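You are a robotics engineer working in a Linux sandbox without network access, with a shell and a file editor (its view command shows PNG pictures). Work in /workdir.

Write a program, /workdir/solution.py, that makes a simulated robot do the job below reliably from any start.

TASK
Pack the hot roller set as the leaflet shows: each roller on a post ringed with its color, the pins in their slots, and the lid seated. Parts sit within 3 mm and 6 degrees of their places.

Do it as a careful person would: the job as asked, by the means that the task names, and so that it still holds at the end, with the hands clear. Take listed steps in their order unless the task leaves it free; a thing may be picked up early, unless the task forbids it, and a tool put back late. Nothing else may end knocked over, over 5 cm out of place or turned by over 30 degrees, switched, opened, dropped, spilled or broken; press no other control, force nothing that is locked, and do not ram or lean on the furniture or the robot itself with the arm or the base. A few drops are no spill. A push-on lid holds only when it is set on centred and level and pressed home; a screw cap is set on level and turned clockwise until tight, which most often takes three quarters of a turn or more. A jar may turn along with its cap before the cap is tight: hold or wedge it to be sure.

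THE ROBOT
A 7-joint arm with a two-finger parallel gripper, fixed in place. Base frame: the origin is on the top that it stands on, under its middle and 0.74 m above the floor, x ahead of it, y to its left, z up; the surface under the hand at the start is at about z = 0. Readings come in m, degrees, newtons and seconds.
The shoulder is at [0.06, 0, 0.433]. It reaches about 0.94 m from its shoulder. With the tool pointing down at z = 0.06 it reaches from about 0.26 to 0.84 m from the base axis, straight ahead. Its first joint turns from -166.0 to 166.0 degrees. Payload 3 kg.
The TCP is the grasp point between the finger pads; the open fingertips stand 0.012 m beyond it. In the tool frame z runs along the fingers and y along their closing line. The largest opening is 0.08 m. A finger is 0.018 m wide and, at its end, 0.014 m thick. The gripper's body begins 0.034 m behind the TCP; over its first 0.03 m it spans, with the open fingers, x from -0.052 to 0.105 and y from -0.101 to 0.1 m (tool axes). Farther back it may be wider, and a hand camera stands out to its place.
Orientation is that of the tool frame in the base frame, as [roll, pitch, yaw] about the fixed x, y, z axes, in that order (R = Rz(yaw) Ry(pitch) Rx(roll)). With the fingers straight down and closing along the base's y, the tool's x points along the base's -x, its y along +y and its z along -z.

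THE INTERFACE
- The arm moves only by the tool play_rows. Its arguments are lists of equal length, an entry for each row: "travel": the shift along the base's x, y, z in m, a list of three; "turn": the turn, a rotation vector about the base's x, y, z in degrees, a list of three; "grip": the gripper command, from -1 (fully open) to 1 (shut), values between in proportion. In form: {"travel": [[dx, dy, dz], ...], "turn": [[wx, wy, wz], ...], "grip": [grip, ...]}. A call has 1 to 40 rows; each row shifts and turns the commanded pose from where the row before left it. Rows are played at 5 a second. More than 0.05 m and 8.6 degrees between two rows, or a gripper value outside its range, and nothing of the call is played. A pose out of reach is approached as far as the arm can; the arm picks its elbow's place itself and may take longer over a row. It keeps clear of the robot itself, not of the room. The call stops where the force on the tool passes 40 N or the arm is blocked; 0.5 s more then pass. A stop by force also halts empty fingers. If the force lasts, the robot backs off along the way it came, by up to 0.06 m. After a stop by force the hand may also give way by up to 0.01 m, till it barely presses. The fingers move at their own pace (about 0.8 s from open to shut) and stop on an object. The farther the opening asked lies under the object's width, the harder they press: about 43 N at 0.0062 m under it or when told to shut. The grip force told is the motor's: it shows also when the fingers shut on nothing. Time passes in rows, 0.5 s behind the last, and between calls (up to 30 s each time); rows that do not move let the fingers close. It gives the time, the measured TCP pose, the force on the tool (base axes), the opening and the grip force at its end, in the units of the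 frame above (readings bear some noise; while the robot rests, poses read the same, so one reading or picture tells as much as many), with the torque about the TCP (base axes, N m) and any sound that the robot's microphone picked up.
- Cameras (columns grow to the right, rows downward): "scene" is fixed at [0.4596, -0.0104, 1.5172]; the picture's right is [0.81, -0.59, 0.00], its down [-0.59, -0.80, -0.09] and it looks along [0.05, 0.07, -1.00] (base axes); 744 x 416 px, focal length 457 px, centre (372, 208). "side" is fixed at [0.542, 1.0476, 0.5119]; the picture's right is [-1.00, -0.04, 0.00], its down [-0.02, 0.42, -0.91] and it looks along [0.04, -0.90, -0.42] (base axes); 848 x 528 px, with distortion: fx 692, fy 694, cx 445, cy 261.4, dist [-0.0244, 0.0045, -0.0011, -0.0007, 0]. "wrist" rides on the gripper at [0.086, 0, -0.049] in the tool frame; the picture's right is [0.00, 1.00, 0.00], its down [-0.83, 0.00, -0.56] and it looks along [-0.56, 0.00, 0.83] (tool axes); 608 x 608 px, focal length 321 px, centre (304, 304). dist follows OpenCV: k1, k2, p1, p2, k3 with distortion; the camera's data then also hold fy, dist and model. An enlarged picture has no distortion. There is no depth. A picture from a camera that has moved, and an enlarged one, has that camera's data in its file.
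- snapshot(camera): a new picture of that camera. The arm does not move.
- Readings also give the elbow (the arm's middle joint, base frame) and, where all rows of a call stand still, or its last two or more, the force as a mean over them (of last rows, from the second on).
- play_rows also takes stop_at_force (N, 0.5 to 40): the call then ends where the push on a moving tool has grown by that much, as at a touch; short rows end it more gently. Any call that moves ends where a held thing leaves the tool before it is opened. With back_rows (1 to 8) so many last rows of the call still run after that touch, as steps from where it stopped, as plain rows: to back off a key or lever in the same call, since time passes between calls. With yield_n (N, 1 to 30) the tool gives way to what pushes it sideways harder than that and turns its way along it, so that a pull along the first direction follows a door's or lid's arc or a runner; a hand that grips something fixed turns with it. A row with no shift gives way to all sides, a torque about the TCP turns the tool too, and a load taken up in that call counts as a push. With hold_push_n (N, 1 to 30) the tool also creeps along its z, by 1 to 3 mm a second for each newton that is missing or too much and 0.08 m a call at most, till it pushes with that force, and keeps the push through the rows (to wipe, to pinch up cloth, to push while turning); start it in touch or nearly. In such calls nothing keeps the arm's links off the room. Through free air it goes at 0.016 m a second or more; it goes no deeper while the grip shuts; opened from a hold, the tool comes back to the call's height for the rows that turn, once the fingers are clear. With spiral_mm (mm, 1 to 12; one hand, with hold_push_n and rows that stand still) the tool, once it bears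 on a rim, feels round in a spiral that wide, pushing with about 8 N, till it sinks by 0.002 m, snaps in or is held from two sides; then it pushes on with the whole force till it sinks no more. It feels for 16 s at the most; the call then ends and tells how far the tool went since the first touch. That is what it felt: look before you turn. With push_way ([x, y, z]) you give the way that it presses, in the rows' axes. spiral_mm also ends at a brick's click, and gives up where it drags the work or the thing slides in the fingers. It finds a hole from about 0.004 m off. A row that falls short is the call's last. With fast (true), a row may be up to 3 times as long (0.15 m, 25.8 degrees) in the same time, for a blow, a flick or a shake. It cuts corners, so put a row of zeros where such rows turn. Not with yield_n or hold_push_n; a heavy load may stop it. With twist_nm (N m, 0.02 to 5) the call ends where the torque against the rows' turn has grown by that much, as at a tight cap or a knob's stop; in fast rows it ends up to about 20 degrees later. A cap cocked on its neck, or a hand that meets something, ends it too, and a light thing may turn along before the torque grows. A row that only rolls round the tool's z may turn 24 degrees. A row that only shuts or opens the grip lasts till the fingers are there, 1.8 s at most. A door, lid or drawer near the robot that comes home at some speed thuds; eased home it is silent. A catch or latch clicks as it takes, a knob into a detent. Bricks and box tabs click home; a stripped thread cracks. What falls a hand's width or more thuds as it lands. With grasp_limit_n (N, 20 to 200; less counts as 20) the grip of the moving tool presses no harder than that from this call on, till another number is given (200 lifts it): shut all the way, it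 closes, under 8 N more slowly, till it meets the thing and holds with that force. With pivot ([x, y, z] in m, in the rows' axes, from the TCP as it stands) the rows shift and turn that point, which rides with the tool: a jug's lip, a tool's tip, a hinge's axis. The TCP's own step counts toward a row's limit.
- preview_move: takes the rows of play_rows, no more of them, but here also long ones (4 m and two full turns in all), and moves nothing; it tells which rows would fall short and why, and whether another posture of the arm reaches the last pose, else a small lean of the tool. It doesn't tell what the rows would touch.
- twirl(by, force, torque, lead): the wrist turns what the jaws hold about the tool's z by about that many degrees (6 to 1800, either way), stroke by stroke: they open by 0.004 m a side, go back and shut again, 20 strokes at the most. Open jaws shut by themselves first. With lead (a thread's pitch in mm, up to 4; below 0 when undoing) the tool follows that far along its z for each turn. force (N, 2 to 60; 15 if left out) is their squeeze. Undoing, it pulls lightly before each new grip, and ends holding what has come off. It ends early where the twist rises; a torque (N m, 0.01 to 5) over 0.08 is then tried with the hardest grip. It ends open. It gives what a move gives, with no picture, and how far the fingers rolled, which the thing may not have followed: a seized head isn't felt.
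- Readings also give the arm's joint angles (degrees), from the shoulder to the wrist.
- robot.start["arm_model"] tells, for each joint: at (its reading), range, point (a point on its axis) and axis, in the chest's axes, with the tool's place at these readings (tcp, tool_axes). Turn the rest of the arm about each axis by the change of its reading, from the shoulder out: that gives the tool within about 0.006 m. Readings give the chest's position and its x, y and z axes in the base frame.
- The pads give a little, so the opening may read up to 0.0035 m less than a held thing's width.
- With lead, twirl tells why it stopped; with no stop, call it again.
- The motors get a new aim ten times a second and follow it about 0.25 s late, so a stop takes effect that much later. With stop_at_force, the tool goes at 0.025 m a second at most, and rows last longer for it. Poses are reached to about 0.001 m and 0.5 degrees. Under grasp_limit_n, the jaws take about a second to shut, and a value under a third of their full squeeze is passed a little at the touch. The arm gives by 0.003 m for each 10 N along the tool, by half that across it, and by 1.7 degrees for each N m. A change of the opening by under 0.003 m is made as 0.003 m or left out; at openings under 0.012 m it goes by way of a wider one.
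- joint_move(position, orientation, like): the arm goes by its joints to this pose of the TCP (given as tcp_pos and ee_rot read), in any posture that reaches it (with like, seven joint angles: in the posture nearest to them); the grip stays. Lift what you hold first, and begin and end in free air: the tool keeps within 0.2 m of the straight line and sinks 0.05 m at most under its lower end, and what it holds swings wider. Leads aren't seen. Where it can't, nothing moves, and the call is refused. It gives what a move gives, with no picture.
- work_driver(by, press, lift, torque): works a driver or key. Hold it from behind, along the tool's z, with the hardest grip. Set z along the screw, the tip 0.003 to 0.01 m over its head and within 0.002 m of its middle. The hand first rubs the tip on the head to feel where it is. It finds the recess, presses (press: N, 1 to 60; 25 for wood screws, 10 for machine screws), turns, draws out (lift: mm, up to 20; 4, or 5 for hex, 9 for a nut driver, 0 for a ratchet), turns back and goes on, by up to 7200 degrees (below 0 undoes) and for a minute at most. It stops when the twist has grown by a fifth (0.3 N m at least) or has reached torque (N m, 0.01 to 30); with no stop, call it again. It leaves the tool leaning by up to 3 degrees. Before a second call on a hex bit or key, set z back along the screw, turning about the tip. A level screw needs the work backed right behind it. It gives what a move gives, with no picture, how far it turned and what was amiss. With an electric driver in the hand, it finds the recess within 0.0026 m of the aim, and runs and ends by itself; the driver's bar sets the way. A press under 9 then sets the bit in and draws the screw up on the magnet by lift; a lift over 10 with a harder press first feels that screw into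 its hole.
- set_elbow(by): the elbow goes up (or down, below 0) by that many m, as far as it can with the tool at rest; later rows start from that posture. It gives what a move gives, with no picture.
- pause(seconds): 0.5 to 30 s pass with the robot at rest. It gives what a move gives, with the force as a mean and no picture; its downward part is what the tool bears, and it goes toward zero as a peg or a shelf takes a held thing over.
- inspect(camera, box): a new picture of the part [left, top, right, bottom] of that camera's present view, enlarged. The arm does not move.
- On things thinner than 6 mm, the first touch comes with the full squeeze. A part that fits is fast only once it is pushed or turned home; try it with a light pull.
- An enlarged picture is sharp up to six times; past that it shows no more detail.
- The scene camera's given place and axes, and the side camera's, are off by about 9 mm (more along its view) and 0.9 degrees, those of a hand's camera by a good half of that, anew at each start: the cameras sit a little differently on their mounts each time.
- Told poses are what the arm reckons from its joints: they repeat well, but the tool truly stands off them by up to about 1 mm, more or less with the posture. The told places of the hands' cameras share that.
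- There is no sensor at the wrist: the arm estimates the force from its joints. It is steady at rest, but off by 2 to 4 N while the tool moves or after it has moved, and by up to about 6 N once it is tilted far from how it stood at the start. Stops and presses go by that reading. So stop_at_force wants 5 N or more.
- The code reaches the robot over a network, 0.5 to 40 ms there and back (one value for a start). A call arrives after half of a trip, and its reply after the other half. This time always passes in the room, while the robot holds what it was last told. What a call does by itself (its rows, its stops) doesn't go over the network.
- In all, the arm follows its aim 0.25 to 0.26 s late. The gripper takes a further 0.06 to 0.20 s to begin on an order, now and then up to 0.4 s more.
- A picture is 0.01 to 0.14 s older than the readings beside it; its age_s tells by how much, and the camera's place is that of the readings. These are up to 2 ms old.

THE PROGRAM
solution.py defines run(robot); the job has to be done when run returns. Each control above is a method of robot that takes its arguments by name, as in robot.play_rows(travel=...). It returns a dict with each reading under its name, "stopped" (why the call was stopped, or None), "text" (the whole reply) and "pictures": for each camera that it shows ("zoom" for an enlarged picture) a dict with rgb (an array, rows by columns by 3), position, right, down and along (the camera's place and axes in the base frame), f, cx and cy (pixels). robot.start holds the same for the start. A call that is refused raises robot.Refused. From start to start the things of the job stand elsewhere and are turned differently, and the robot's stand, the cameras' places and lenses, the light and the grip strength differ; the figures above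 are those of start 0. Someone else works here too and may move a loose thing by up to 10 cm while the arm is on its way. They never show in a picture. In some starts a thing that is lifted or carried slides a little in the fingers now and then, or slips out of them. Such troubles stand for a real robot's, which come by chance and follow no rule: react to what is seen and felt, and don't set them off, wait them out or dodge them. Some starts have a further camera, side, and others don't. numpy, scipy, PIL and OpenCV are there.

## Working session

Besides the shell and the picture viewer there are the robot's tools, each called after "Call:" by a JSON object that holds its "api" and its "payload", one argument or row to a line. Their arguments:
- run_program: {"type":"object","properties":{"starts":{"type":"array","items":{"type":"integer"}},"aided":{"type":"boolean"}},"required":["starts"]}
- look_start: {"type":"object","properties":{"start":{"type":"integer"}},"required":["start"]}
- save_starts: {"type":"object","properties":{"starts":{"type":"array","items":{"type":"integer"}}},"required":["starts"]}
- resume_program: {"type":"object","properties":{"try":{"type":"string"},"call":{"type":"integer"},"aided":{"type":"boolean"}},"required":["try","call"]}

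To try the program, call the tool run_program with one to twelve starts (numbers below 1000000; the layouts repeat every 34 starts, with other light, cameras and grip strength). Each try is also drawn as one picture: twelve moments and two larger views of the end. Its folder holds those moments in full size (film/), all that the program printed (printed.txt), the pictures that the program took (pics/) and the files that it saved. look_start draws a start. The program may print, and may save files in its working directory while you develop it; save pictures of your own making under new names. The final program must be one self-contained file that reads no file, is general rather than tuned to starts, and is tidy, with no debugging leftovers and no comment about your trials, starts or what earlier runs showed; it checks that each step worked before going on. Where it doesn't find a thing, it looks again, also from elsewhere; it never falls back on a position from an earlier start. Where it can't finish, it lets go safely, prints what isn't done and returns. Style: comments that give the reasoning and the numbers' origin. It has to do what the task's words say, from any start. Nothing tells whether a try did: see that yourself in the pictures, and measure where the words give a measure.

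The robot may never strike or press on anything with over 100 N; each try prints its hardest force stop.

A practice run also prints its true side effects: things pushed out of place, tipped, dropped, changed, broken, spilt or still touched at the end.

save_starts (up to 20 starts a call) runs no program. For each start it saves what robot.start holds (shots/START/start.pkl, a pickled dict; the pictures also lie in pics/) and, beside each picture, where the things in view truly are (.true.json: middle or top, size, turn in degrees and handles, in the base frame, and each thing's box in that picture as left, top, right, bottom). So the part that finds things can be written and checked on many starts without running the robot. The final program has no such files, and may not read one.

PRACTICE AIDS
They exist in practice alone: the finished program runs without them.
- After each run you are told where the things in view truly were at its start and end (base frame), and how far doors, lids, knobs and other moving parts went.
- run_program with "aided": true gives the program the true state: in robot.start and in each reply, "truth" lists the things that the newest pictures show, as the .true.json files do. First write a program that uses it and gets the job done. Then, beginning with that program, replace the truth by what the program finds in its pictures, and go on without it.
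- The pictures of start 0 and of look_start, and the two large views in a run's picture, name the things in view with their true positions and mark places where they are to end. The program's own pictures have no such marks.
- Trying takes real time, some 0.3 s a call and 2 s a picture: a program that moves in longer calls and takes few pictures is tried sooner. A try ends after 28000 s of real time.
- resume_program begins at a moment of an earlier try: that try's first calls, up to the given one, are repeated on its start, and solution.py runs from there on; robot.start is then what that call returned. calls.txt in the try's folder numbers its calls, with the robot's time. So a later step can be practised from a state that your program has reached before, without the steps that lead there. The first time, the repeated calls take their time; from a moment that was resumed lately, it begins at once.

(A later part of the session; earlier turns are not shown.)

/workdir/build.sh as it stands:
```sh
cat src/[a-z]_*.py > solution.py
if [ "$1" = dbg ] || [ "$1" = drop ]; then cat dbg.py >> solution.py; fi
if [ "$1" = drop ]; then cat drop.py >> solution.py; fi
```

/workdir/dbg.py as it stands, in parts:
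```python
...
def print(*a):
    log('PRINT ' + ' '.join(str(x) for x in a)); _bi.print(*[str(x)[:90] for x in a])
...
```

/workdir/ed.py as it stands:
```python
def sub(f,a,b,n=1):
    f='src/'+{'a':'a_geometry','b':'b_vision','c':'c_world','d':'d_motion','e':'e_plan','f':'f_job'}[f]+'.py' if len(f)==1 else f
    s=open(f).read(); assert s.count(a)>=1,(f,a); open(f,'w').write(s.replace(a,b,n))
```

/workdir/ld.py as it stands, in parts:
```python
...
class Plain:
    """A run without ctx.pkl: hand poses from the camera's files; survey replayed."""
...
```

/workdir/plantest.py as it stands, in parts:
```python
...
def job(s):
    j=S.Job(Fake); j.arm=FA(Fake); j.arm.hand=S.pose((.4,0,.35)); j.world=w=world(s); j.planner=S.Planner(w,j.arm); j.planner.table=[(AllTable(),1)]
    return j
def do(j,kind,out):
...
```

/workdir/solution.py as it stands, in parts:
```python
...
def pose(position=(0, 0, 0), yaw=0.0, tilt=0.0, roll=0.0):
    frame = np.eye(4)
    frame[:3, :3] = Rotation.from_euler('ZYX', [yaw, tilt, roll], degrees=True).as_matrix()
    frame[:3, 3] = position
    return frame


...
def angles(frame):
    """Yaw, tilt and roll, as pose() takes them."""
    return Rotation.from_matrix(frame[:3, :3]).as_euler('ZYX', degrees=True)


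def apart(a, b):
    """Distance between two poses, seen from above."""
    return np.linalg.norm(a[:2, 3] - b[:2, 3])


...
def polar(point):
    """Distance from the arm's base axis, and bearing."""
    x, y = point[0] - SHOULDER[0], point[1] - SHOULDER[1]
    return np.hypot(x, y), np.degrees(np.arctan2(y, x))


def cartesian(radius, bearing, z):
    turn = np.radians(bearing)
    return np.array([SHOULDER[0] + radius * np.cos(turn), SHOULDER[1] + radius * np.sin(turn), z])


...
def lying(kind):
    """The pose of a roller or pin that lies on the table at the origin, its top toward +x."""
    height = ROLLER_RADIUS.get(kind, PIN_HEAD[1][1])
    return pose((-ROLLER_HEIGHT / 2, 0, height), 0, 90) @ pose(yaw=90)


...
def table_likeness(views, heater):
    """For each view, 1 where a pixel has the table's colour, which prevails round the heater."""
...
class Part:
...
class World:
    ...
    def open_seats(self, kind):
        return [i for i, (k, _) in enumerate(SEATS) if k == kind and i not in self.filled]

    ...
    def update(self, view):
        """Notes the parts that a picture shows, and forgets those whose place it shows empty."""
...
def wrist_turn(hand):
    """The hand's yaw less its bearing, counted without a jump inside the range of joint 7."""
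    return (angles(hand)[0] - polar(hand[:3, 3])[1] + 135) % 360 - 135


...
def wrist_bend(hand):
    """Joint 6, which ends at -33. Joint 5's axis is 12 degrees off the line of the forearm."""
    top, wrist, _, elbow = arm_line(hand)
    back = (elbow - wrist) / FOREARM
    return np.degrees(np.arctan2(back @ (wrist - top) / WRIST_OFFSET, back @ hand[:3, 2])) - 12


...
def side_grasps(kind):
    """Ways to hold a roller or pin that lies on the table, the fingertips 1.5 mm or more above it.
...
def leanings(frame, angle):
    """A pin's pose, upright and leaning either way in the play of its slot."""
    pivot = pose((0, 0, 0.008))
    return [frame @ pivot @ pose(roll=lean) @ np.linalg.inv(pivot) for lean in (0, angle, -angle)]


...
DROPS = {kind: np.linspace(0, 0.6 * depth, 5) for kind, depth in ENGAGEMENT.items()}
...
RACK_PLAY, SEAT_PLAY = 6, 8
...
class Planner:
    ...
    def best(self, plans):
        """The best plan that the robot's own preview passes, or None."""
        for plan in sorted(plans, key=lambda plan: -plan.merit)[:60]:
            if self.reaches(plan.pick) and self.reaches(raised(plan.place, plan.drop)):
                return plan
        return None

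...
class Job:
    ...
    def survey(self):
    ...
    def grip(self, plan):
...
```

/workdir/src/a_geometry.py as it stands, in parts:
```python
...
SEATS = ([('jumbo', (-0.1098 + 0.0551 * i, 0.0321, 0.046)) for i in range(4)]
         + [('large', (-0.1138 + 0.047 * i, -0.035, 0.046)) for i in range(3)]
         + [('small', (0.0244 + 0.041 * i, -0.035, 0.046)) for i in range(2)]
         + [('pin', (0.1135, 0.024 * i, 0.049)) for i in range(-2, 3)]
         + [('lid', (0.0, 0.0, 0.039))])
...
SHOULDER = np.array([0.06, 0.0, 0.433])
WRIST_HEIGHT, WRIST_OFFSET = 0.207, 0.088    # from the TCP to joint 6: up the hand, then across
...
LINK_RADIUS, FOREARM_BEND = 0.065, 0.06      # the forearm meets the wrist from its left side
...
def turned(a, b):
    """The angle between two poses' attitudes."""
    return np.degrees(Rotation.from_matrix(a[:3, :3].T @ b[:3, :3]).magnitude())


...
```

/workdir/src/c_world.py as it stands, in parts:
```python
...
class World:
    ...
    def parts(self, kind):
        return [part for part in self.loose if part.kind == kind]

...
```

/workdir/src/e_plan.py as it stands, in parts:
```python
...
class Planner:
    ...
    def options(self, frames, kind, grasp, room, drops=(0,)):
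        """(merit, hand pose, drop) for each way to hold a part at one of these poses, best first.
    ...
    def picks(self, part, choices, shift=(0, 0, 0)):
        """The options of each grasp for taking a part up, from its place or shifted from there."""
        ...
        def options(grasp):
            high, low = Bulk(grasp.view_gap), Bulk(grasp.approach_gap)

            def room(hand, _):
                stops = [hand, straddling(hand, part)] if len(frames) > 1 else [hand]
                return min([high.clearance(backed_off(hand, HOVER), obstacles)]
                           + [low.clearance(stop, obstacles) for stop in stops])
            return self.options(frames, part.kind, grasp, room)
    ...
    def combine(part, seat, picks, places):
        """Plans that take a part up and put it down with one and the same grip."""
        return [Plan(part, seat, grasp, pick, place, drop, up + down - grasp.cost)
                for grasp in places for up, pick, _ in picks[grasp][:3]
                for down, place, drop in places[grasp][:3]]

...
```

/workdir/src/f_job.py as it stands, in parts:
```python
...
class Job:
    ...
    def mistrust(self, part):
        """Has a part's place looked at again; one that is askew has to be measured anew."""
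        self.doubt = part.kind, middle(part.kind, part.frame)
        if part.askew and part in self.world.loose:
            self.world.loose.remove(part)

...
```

View /workdir/runs/059_start215/film.png

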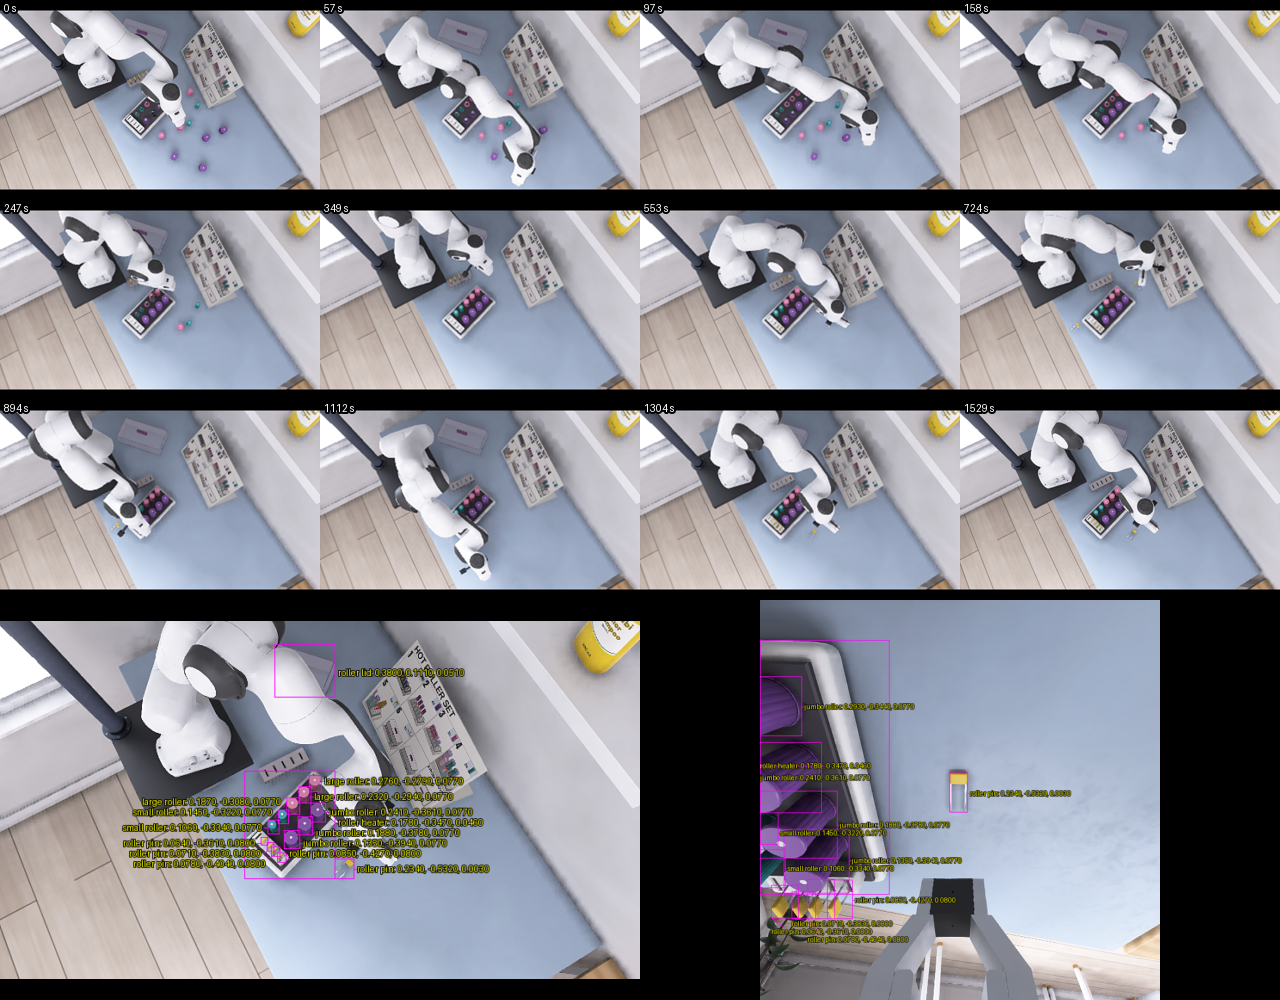

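View /workdir/runs/059_start216/film.png

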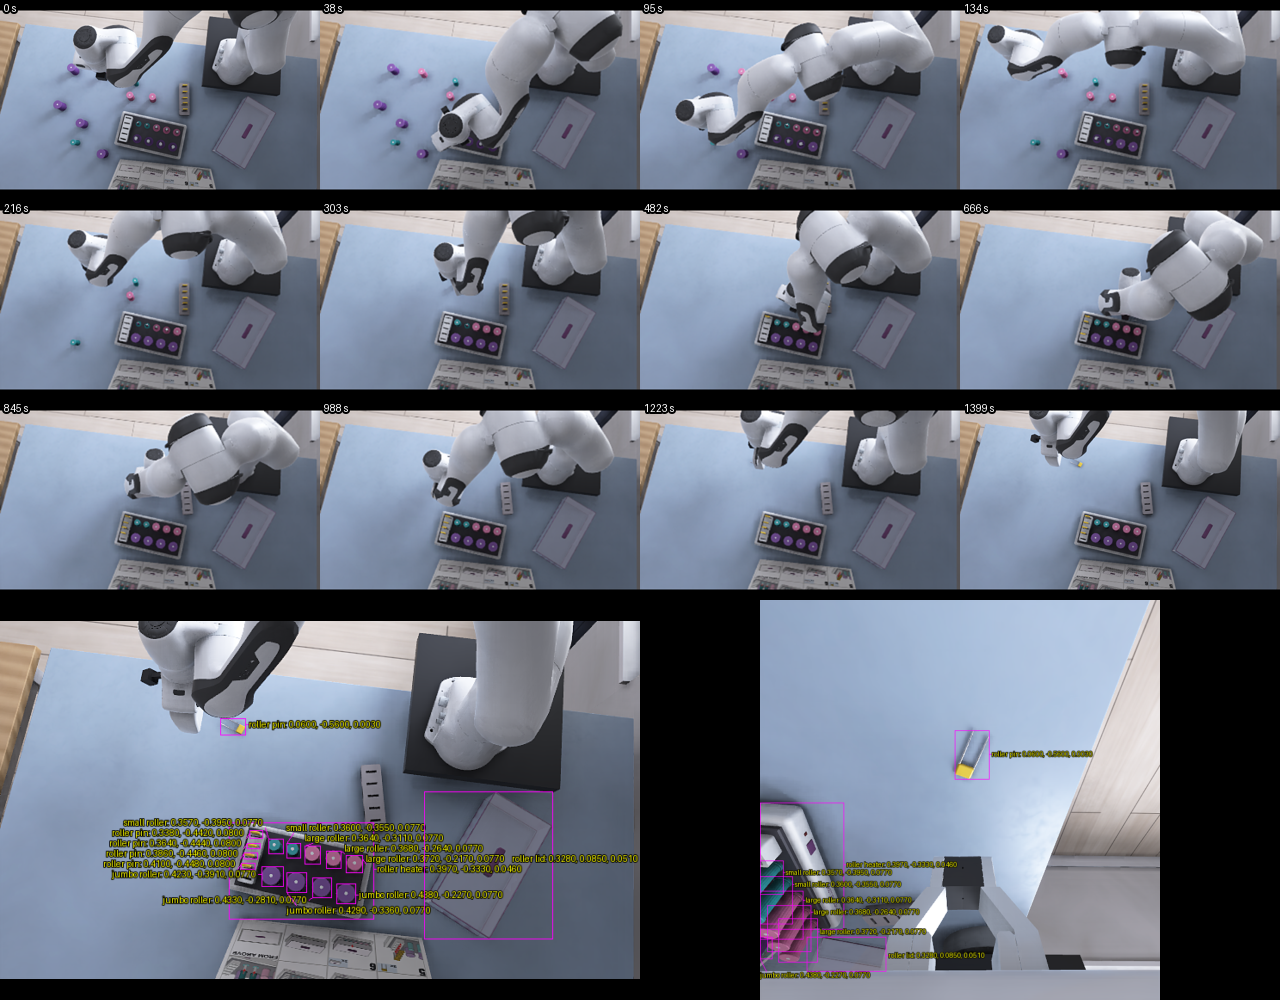

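View /workdir/runs/059_start208/film.png

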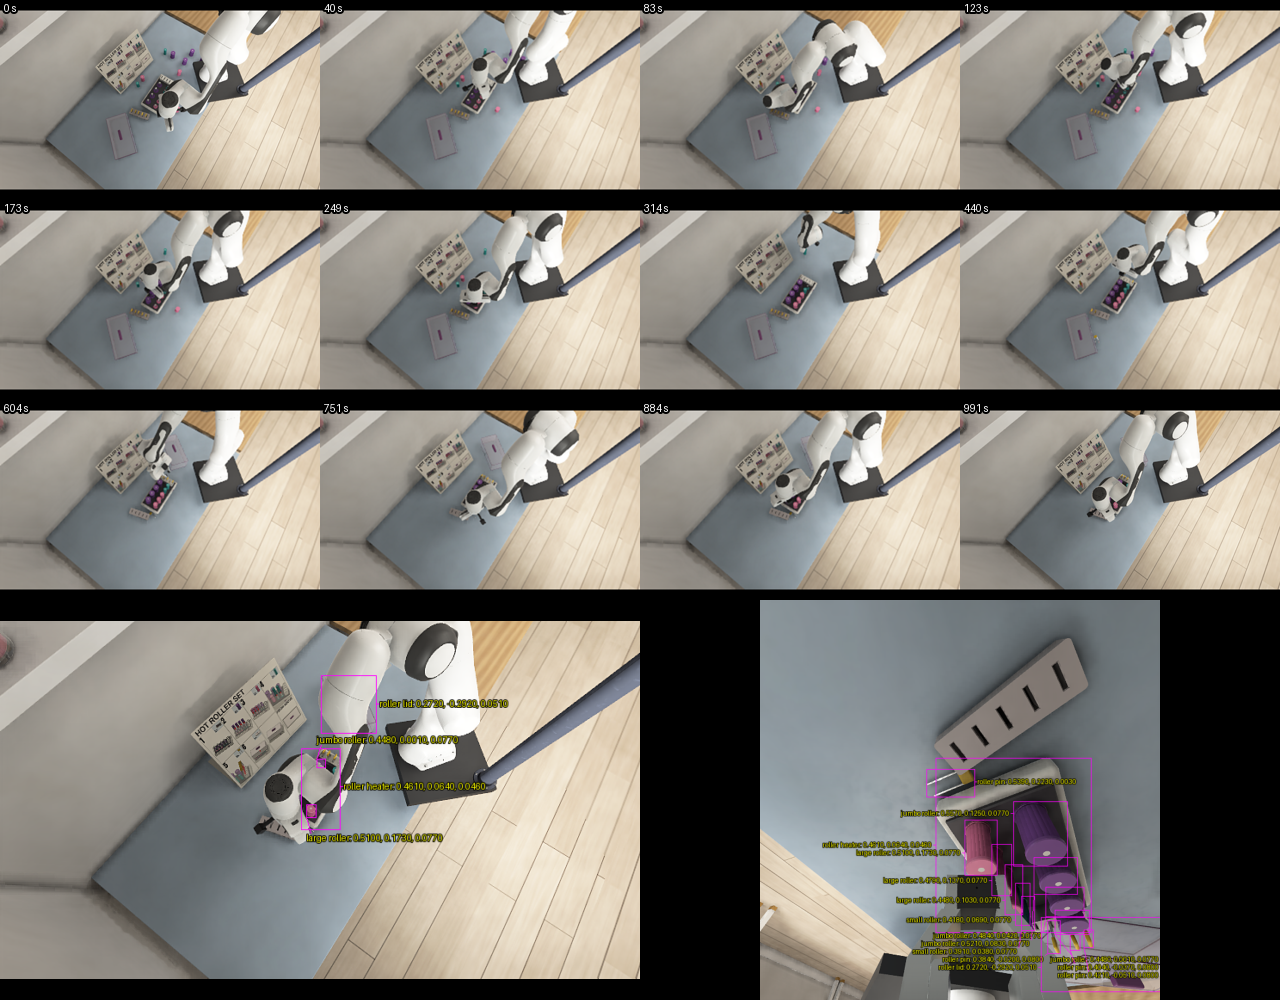

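```bash
cd /workdir; cat > t47.py <<'EOF'
import numpy as np, ld, itertools, pickle
from solution import *
class A:
    hand = pose(cartesian(0.45, 0, 0.38), 0)
    def can_follow(self, path): return True
for run, pins, at in (('059_start215', [(0.064,-0.361),(0.071,-0.383),(0.078,-0.404),(0.085,-0.427)], (0.234,-0.532)), ('059_start216', [(0.338,-0.442),(0.364,-0.444),(0.386,-0.446),(0.41,-0.448)], (0.06,-0.56))):
    p = ld.Plain(run); w = p.survey()
    for v in p.vs: w.update(v)
    rack = w.rack
    w.loose = [x for x in w.loose if x.kind == 'lid']
    w.filled = set(range(9)) | {min(range(9,14), key=lambda i: apart(w.seat(i), pose((*q,0)))) for q in pins}
    print(run, w.heater[:3,3].round(3), angles(w.heater).round(), w.open_seats('pin'), 'rack', None if rack is None else (rack[:3,3].round(3), angles(rack).round()))
    pl = Planner(w, A()); pl.table = list(zip(p.vs, table_likeness(p.vs, w.heater)))
    pin = Part('pin', pose((*at,0), 0) @ lying('pin'), askew=True); w.loose.append(pin)
    for seat in range(9, 14):
        keep = set(w.filled); w.filled = set(range(14)) - {seat}
        places = pl.places(pin, leanings(w.seat(seat), SEAT_PLAY), side_grasps('pin'), DROPS['pin'])
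        print(seat, polar(w.seat(seat)[:3,3]))
        for g, o in places.items():
            if o: print('   ', g.grip[2,2].round(2), [(round(m), angles(h).round().tolist(), round(wrist_turn(h)), round(wrist_bend(h))) for m,h,d in o])
        w.filled = keep
EOF
python3 t47.py; for s in 215 216; do awk '{print $4}' runs/059_start$s/calls.txt | tail -150 | uniq -c | tr '\n' ' ' | tr -s ' '; echo; done
```

```text
059_start215 [ 0.179 -0.346  0.   ] [-162.    0.    0.] [9] rack (array([ 0.226, -0.131,  0.   ]), array([89.,  0.,  0.]))
9 (np.float64(0.3357067449537597), np.float64(-90.72069177531073))
10 (np.float64(0.3585325495145739), np.float64(-89.49607729765778))
    0.5 [(5, [-72.0, -52.0, 0.0], 18, 23), (4, [108.0, -52.0, 0.0], 197, 72)]
    0.71 [(4, [108.0, -37.0, 0.0], 197, 53)]
11 (np.float64(0.38150250263319657), np.float64(-88.41848469336098))
    0.5 [(6, [-72.0, -52.0, 0.0], 17, 15), (4, [108.0, -52.0, 0.0], 196, 74)]
    0.71 [(4, [108.0, -37.0, 0.0], 196, 56), (2, [-72.0, -37.0, 0.0], 17, -49)]
12 (np.float64(0.404592053764485), np.float64(-87.46357930438438))
    0.5 [(6, [-72.0, -52.0, 0.0], 16, 5), (4, [108.0, -52.0, 0.0], 195, 77)]
    0.71 [(4, [108.0, -37.0, 0.0], 195, 58), (2, [-72.0, -37.0, 0.0], 16, -48)]
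13 (np.float64(0.42778183741638176), np.float64(-86.6119878812009))
    0.26 [(4, [108.0, -67.0, 0.0], 194, 99)]
    0.42 [(8, [-72.0, 65.0, -0.0], 14, 98), (6, [-72.0, 57.0, -0.0], 14, 87)]
    0.5 [(6, [108.0, -60.0, 0.0], 194, 91), (4, [108.0, -68.0, 0.0], 194, 102), (4, [108.0, -52.0, 0.0], 194, 80)]
    0.71 [(6, [108.0, -45.0, 0.0], 194, 72), (4, [108.0, -53.0, 0.0], 194, 83), (4, [108.0, -37.0, 0.0], 194, 61)]
059_start216 [ 0.397 -0.333  0.   ] [-95.   0.   0.] [13] rack (array([ 0.205, -0.2  ,  0.   ]), array([98.,  0.,  0.]))
9 (np.float64(0.523153970831029), np.float64(-57.74831497616612))
    0.26 [(6, [-5.0, -67.0, 0.0], 53, 38)]
    0.42 [(7, [175.0, 65.0, -0.0], -126, 34), (5, [175.0, 57.0, -0.0], -127, 21)]
    0.5 [(8, [-5.0, -60.0, -0.0], 54, 26), (6, [-5.0, -52.0, 0.0], 53, 15), (6, [-5.0, -68.0, -0.0], 55, 40)]
    0.71 [(8, [-5.0, -45.0, 0.0], 54, 7), (6, [-5.0, -37.0, 0.0], 53, 2), (6, [-5.0, -53.0, -0.0], 55, 17)]
10 (np.float64(0.5379859673365904), np.float64(-55.71044001766698))
    0.5 [(4, [-5.0, -52.0, 0.0], 51, 13)]
    0.71 [(5, [-5.0, -37.0, 0.0], 51, 1)]
11 (np.float64(0.5534615839477035), np.float64(-53.784202583130075))
    0.5 [(6, [-5.0, -52.0, 0.0], 49, 12)]
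    0.71 [(6, [-5.0, -37.0, 0.0], 49, 1)]
12 (np.float64(0.5695283564149503), np.float64(-51.964683562830544))
    0.5 [(6, [-5.0, -52.0, 0.0], 48, 10)]
    0.71 [(6, [-5.0, -37.0, 0.0], 48, 0)]
13 (np.float64(0.5861376737725775), np.float64(-50.24663066935755))
 1 preview_move 1 play_rows 1 snapshot 1 preview_move 1 play_rows 1 snapshot 1 preview_move 1 play_rows 1 snapshot 1 preview_move 1 play_rows 1 preview_move 1 play_rows 1 snapshot 6 play_rows 1 preview_move 1 play_rows 1 snapshot 5 play_rows 1 preview_move 1 play_rows 1 snapshot 1 preview_move 1 play_rows 1 snapshot 1 preview_move 1 play_rows 1 snapshot 1 preview_move 1 play_rows 1 snapshot 1 preview_move 1 play_rows 1 snapshot 1 preview_move 1 play_rows 1 preview_move 1 play_rows 1 snapshot 6 play_rows 1 preview_move 1 play_rows 1 snapshot 5 play_rows 1 preview_move 1 play_rows 1 snapshot 1 preview_move 1 play_rows 1 snapshot 1 preview_move 1 play_rows 1 snapshot 1 preview_move 1 play_rows 1 snapshot 1 preview_move 1 play_rows 1 snapshot 1 preview_move 1 play_rows 1 preview_move 1 play_rows 1 snapshot 6 play_rows 1 preview_move 1 play_rows 1 snapshot 5 play_rows 1 preview_move 1 play_rows 1 snapshot 1 preview_move 1 play_rows 1 set_elbow 1 snapshot 1 preview_move 1 play_rows 1 snapshot 1 preview_move 1 play_rows 1 snapshot 1 preview_move 1 play_rows 1 set_elbow 1 snapshot 1 preview_move 1 play_rows 1 preview_move 1 play_rows 1 snapshot 6 play_rows 1 preview_move 1 play_rows 1 snapshot 6 play_rows 1 preview_move 1 play_rows 1 snapshot 1 preview_move 1 play_rows 1 set_elbow 1 snapshot 1 preview_move 1 play_rows 1 snapshot 1 preview_move 1 play_rows 1 snapshot 1 preview_move 1 play_rows 1 snapshot 1 play_rows 
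 1 preview_move 1 play_rows 1 snapshot 1 preview_move 1 play_rows 1 snapshot 1 preview_move 1 play_rows 1 snapshot 2 preview_move 1 play_rows 1 preview_move 1 play_rows 1 snapshot 6 play_rows 1 preview_move 1 play_rows 1 snapshot 5 play_rows 1 preview_move 1 play_rows 1 snapshot 1 preview_move 1 play_rows 1 snapshot 1 preview_move 1 play_rows 1 snapshot 1 preview_move 1 play_rows 1 snapshot 1 preview_move 1 play_rows 1 snapshot 1 preview_move 1 play_rows 1 preview_move 1 play_rows 1 snapshot 6 play_rows 1 preview_move 1 play_rows 1 snapshot 5 play_rows 1 preview_move 1 play_rows 1 snapshot 1 preview_move 1 play_rows 1 set_elbow 1 snapshot 1 preview_move 1 play_rows 1 snapshot 1 preview_move 1 play_rows 1 snapshot 1 preview_move 1 play_rows 1 set_elbow 1 snapshot 1 preview_move 1 play_rows 1 preview_move 1 play_rows 1 snapshot 6 play_rows 1 preview_move 1 play_rows 1 snapshot 5 play_rows 1 preview_move 1 play_rows 1 snapshot 1 preview_move 1 play_rows 1 set_elbow 1 snapshot 1 preview_move 1 play_rows 1 snapshot 1 preview_move 1 play_rows 1 snapshot 1 preview_move 1 play_rows 1 snapshot 1 preview_move 1 play_rows 1 preview_move 1 play_rows 1 snapshot 6 play_rows 1 preview_move 1 play_rows 1 snapshot 5 play_rows 1 preview_move 1 play_rows 1 snapshot 1 preview_move 1 play_rows 1 snapshot 1 preview_move 1 play_rows 1 snapshot 1 preview_move 1 play_rows 1 snapshot 1 preview_move 1 play_rows 1 snapshot 1 play_rows 
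```

```bash
cd /workdir; for r in 037 038 039 040 041 042 043 044 045 046 047 048 049; do for d in runs/${r}_start*; do [ -f $d/printed.txt ] && echo "$d: $(grep -c . $d/printed.txt) $(grep -h Setback $d/printed.txt | sort | uniq -c | tr -s ' ' | cut -c1-70 | tr '\n' ';' | cut -c1-200) $(tail -1 $d/printed.txt | cut -c1-8)"; done; done | grep -v ": 1  Done" | cut -c1-260; nproc
```

```text
runs/037_start183: 2  1 Setback: the lid slipped out of the fingers.; Done: al
runs/037_start185: 18  17 Setback: a lid is not to be seen.; Not done
runs/037_start186: 3  2 Setback: the lid slipped out of the fingers.; Done: al
runs/037_start193: 2  1 Setback: there is no free way for the arm.; Done: al
runs/039_start196: 3  1 Setback: no grip leaves room for the pin.; 1 Setback: the pin slipped out of the fingers.; Done: al
runs/039_start200: 2  1 Setback: a jumbo roller is not seated.; Done: al
runs/040_start200: 13  chest ax
runs/041_start200: 12  chest ax
runs/042_start200: 13  stopped 
runs/043_start200: 3  {'tcp_po
runs/044_start200: 6  gap {'tc
runs/045_start200: 28  free
runs/046_start200: 23  gap [0.3
runs/047_start200: 2  1 Setback: the jumbo roller slipped out of the fingers.; Done: al
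runs/048_start200: 2  1 Setback: the jumbo roller came up with the open fingers.; seated
runs/049_start212: 4  3 Setback: the fingers did not get hold of the jumbo roller.; Done: al
runs/049_start213: 9  7 Setback: no grip leaves room for the pin.; 1 Setback: the pin slipped out of the fingers.; Not done
runs/049_start214: 5  1 Setback: the jumbo roller does not go into its place.; 1 Setback: the jumbo roller slipped out of the fingers.; 2 Setback: there is no free way for the arm.; Done: al
2
```

```bash
cd /workdir
cp -r src src_v3
cat > e1.py <<'EOF'
from ed import sub
sub('d', '''def wrist_turn(hand):
    """The hand's yaw less its bearing, counted without a jump inside the range of joint 7."""
    return (angles(hand)[0] - polar(hand[:3, 3])[1] + 135) % 360 - 135
''', '''def wrist_joints(hand):
    """The places of joints 7 and 6, and how far joint 7 is turned."""
    up = hand[:3, 2]
    top = hand[:3, 3] + WRIST_HEIGHT * up
    across = (SHOULDER - top) - (SHOULDER - top) @ up * up
    across /= np.linalg.norm(across) + 1e-9
    turn = np.degrees(np.arctan2(across @ hand[:3, 1], -across @ hand[:3, 0]))
    return top, top + WRIST_OFFSET * across, (turn + 135) % 360 - 135


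def wrist_turn(hand):
    """The hand's yaw less its bearing, counted without a jump inside the range of joint 7."""
    joint = wrist_joints(hand)[2]            # the two differ when the hand leans
    return joint + (angles(hand)[0] - polar(hand[:3, 3])[1] - joint + 180) % 360 - 180
''')
sub('d', '''    up = hand[:3, 2]
    top = hand[:3, 3] + WRIST_HEIGHT * up
    across = (SHOULDER - top) - (SHOULDER - top) @ up * up
    across /= np.linalg.norm(across) + 1e-9
    wrist = top + WRIST_OFFSET * across
    span = np.linalg.norm(wrist - SHOULDER)
    turn = (np.degrees(np.arctan2(across @ hand[:3, 1], -across @ hand[:3, 0])) + 135) % 360 - 135
''', '''    top, wrist, turn = wrist_joints(hand)
    span = np.linalg.norm(wrist - SHOULDER)
''')
sub('d', '''    return top, wrist, wrist + FOREARM_BEND * np.cross(across, up), SHOULDER + along * line + rise
''', '''    left = np.cross(wrist - top, hand[:3, 2]) / WRIST_OFFSET
    return top, wrist, wrist + FOREARM_BEND * left, SHOULDER + along * line + rise
''')
sub('e', '''                          for old in self.mishaps)
            price''', '''                          for old in self.mishaps)
            if mishaps > 3:                  # so that the roundabout ways get their turn
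                continue
            price''')
sub('e', '''    def choose_among(self, parts):
''', '''    def spare_slot(self, pin):
        """The open slot that the leaning hand with a fallen pin reaches best if the rest are full."""
        def ease(seat):
            world = copy.copy(self.world)
            world.filled = set(range(len(SEATS) - 1)) - {seat}
            places = Planner(world, self.arm).places(
                pin, leanings(world.seat(seat), SEAT_PLAY), side_grasps('pin'), DROPS['pin'])
            return sum(max(options[0][0], 0) for options in places.values() if options)
        return max(self.world.open_seats('pin'), key=ease)

    def choose_among(self, parts):
''')
sub('e', '''                 for plan in self.combine(part, seat, picks[part], places[seat])]
''', '''                 for plan in self.combine(part, seat, picks[part], places[seat])]
        if kind == 'pin':                    # the last pin may fall, too
            spare = self.spare_slot(parts[0])
            plans = [plan for plan in plans if plan.seat != spare] or plans
''')
sub('a', 'import contextlib\n', 'import contextlib\nimport copy\n')
sub('f', '''        if plan is None:
            self.mistrust(''', '''        if plan is None:
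            self.planner.mishaps.clear()
            self.mistrust(''')
EOF
cat ed.py; PYTHONPATH=/workdir python3 e1.py; sh build.sh; grep -n "def choose_among" -A40 src/e_plan.py
```

```text
def sub(f,a,b,n=1):
    f='src/'+{'a':'a_geometry','b':'b_vision','c':'c_world','d':'d_motion','e':'e_plan','f':'f_job'}[f]+'.py' if len(f)==1 else f
    s=open(f).read(); assert s.count(a)>=1,(f,a); open(f,'w').write(s.replace(a,b,n))
397:    def choose_among(self, parts):
398-        """Room only shrinks as the heater fills, so the part or seat with the least goes first."""
399-        world, kind, askew, choices = self.world, parts[0].kind, parts[0].askew, grasps(parts[0])
400-        picks = {part: self.picks(part, choices) for part in parts}
401-        usable = [grasp for grasp in choices if any(picks[part][grasp] for part in parts)]
402-        places = {seat: self.places(parts[0], leanings(world.seat(seat), SEAT_PLAY) if kind == 'pin'
403-                                    else [world.seat(seat)], usable, DROPS[kind])
404-                  for seat in world.open_seats(kind)}
405-        plans = [plan for part in parts for seat in places
406-                 for plan in self.combine(part, seat, picks[part], places[seat])]
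407-        if kind == 'pin':                    # the last pin may fall, too
408-            spare = self.spare_slot(parts[0])
409-            plans = [plan for plan in plans if plan.seat != spare] or plans
410-        groups = [(part, [plan for plan in plans if plan.part is part]) for part in parts]
411-        groups += [(None, [plan for plan in plans if plan.seat == seat]) for seat in places]
412-        for part, group in sorted(groups, key=lambda entry: max(
413-                (plan.merit for plan in entry[1]), default=-np.inf)):
414-            plan = self.best(group)
415-            if part is not None and (askew or kind != 'pin'):
416-                plan = plan or self.regrip(part, picks[part])
417-            elif part is not None and (plan is None or plan.merit < 0):
418-                plan = self.draw(part) or plan
419-            if plan is not None:
420-                return plan
421-        return None
422-
423-    def choose(self, kind):
424-        """The next move toward packing a part of this kind, or None; those askew come first."""
425-        parts = self.world.parts(kind)
426-        batches = [[part] for part in parts if part.askew]
427-        batches.append([part for part in parts if not part.askew])
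428-        plans = itertools.chain(map(self.choose_among, filter(None, batches)),
429-                                (self.rake(part) for part in parts if kind == 'pin' and part.askew),
430-                                map(self.make_room, parts))
431-        return next(filter(None, plans), None)
432-
433-
```

```bash
cd /workdir; cat > e2.py <<'EOF'
from ed import sub
sub('e', '''        if kind == 'pin':                    # the last pin may fall, too
            spare = self.spare_slot(parts[0])
            plans = [plan for plan in plans if plan.seat != spare] or plans
''', '''        # A fallen pin can't go into every slot, so one that it can go into is filled last.
        spare = self.spare_slot(parts[0]) if kind == 'pin' and not askew else None
''')
sub('e', '''        groups += [(None, [plan for plan in plans if plan.seat == seat]) for seat in places]
''', '''        groups += [(None, [plan for plan in plans if plan.seat == seat])
                   for seat in places if seat != spare]
''')
sub('e', '''            plan = self.best(group)
''', '''            plan = (self.best([plan for plan in group if plan.seat != spare and plan.merit > 0])
                    or self.best(group))
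''')
sub('e', '''"""The open slot that the leaning hand with a fallen pin reaches best if the rest are full."""''', '''"""The open slot that a steeply leaning hand reaches best once the others are full."""''')
EOF
PYTHONPATH=/workdir python3 e2.py; sh build.sh
cat > t48.py <<'EOF'
# for each layout: which pin slots take a fallen pin when the rest are full, and which is left for last
import sys, time, numpy as np, copy
from plantest import *
from solution import *
for s in map(int, sys.argv[1:]):
    j = job(s); w = j.world; w.filled = set(range(9)); w.loose = [x for x in w.loose if x.kind in ('pin', 'lid')]
    pin = w.parts('pin')[0]; e = []
    for seat in range(9, 14):
        v = copy.copy(w); v.filled = set(range(14)) - {seat}
        pl = Planner(v, j.arm).places(pin, leanings(v.seat(seat), SEAT_PLAY), side_grasps('pin'), DROPS['pin'])
        e.append(round(sum(max(o[0][0], 0) for o in pl.values() if o)))
    out = []; order = []
    for n in range(9):
        if not w.open_seats('pin'): break
        p = do(j, 'pin', out)
        if p is None: break
        order.append(p.seat)
    print(s, e, order, ' '.join(out), flush=True)
EOF
export OMP_NUM_THREADS=1; time (seq 0 33 | xargs -P2 -n4 python3 t48.py | sort -n)
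```

```text
0 [25, 6, 10, 10, 26] [9, 10, 11, 12, 13] 
1 [13, 9, 10, 10, 20] [12, 11, 10, 9, 13] 
2 [0, 9, 9, 9, 25] [10, 9, 11, 12, 13] pi:t40\ pi:t50/m-1 pi:t30\ pi:t20\ pi:t10\
3 [0, 11, 11, 10, 14] [12, 10, 11, 9, 13] pi:t10 pi:t20
4 [0, 10, 10, 10, 26] [9, 11, 10, 12, 13] pi:t10 pi:t10
5 [12, 10, 10, 10, 26] [9, 10, 11, 12, 13] pi:t10
6 [25, 6, 9, 9, 0] [13, 12, 11, 10, 9] pi:\
7 [26, 9, 10, 10, 12] [12, 10, 13, 11, 9] pi:t10 pi:t10 pi:t20
8 [0, 10, 10, 10, 26] [9, 11, 12, 10, 13] pi:t30 pi:t20 pi:t20 pi:t20
9 [27, 9, 11, 11, 8] [10, 11, 13, 12, 9] pi:/
10 [6, 5, 6, 9, 24] [9, 11, 10, 12, 13] pi:t10 pi:t10
11 [0, 9, 10, 10, 25] [None, None, None, None, None, None, None, None, None] LEAN LEAN LEAN LEAN LEAN LEAN LEAN LEAN RACK[26, -15]t20
12 [28, 9, 11, 11, 8] [10, 11, 12, 13, 9] pi:t-10/ pi:t20 pi:t20 pi:t20 pi:t20
13 [26, 5, 8, 8, 8] [10, 13, 11, 12, 9] 
14 [27, 9, 11, 11, 8] [13, 12, 11, 10, 9] pi:t10
15 [12, 10, 10, 11, 26] [9, 10, 11, 12, 13] 
16 [0, 9, 9, 9, 25] [10, 9, 11, 12, 13] pi:\ pi:\ pi:/
17 [25, 9, 10, 9, 0] [10, 11, 12, 13, 9] 
18 [14, 9, 10, 0, 0] [10, 11, 12, 13, 9] pi:t10
19 [0, 10, 10, 10, 26] [9, 10, 11, 12, 13] pi:t40 pi:t30 pi:t20\ pi:t20 pi:\
20 [0, 9, 9, 9, 25] [9, 10, 11, 12, 13] pi:t40\ pi:t30\ pi:t10\ pi:t20
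21 [18, 9, 10, 8, 28] [9, 10, 11, 12, 13] 
22 [0, 9, 10, 10, 25] [12, 11, 10, 9, 13] 
23 [27, 9, 11, 11, 8] [10, 11, 13, 12, 9] pi:t20/ pi:t20 pi:t10 pi:/
24 [0, 9, 9, 9, 25] [9, 11, 10, 12, 13] pi:t40 pi:t40 pi:t20/ pi:t30 pi:/
25 [14, 10, 11, 11, 26] [9, 10, 11, 12, 13] 
26 [26, 9, 10, 10, 12] [13, 11, 12, 10, 9] pi:t30/ pi:t30/ pi:t20/ pi:t20 pi:/
27 [8, 8, 8, 8, 28] [12, 11, 10, 9, 13] pi:t10
28 [0, 10, 10, 10, 26] [10, 9, 11, 12, 13] pi:t20 pi:t20 pi:\ pi:t20
29 [16, 5, 8, 8, 8] [13, 12, 11, 10, 9] 
30 [25, 6, 9, 9, 0] [13, 12, 11, 10, 9] pi:\
31 [27, 9, 11, 11, 8] [10, 11, 12, 13, 9] pi:t30/ pi:/
32 [25, 6, 9, 9, 0] [13, 12, 11, 10, 9] 
33 [28, 9, 12, 12, 0] [10, 11, 13, 12, 9] 
real	3m4.471s
user	5m3.814s
sys	0m9.547s
```

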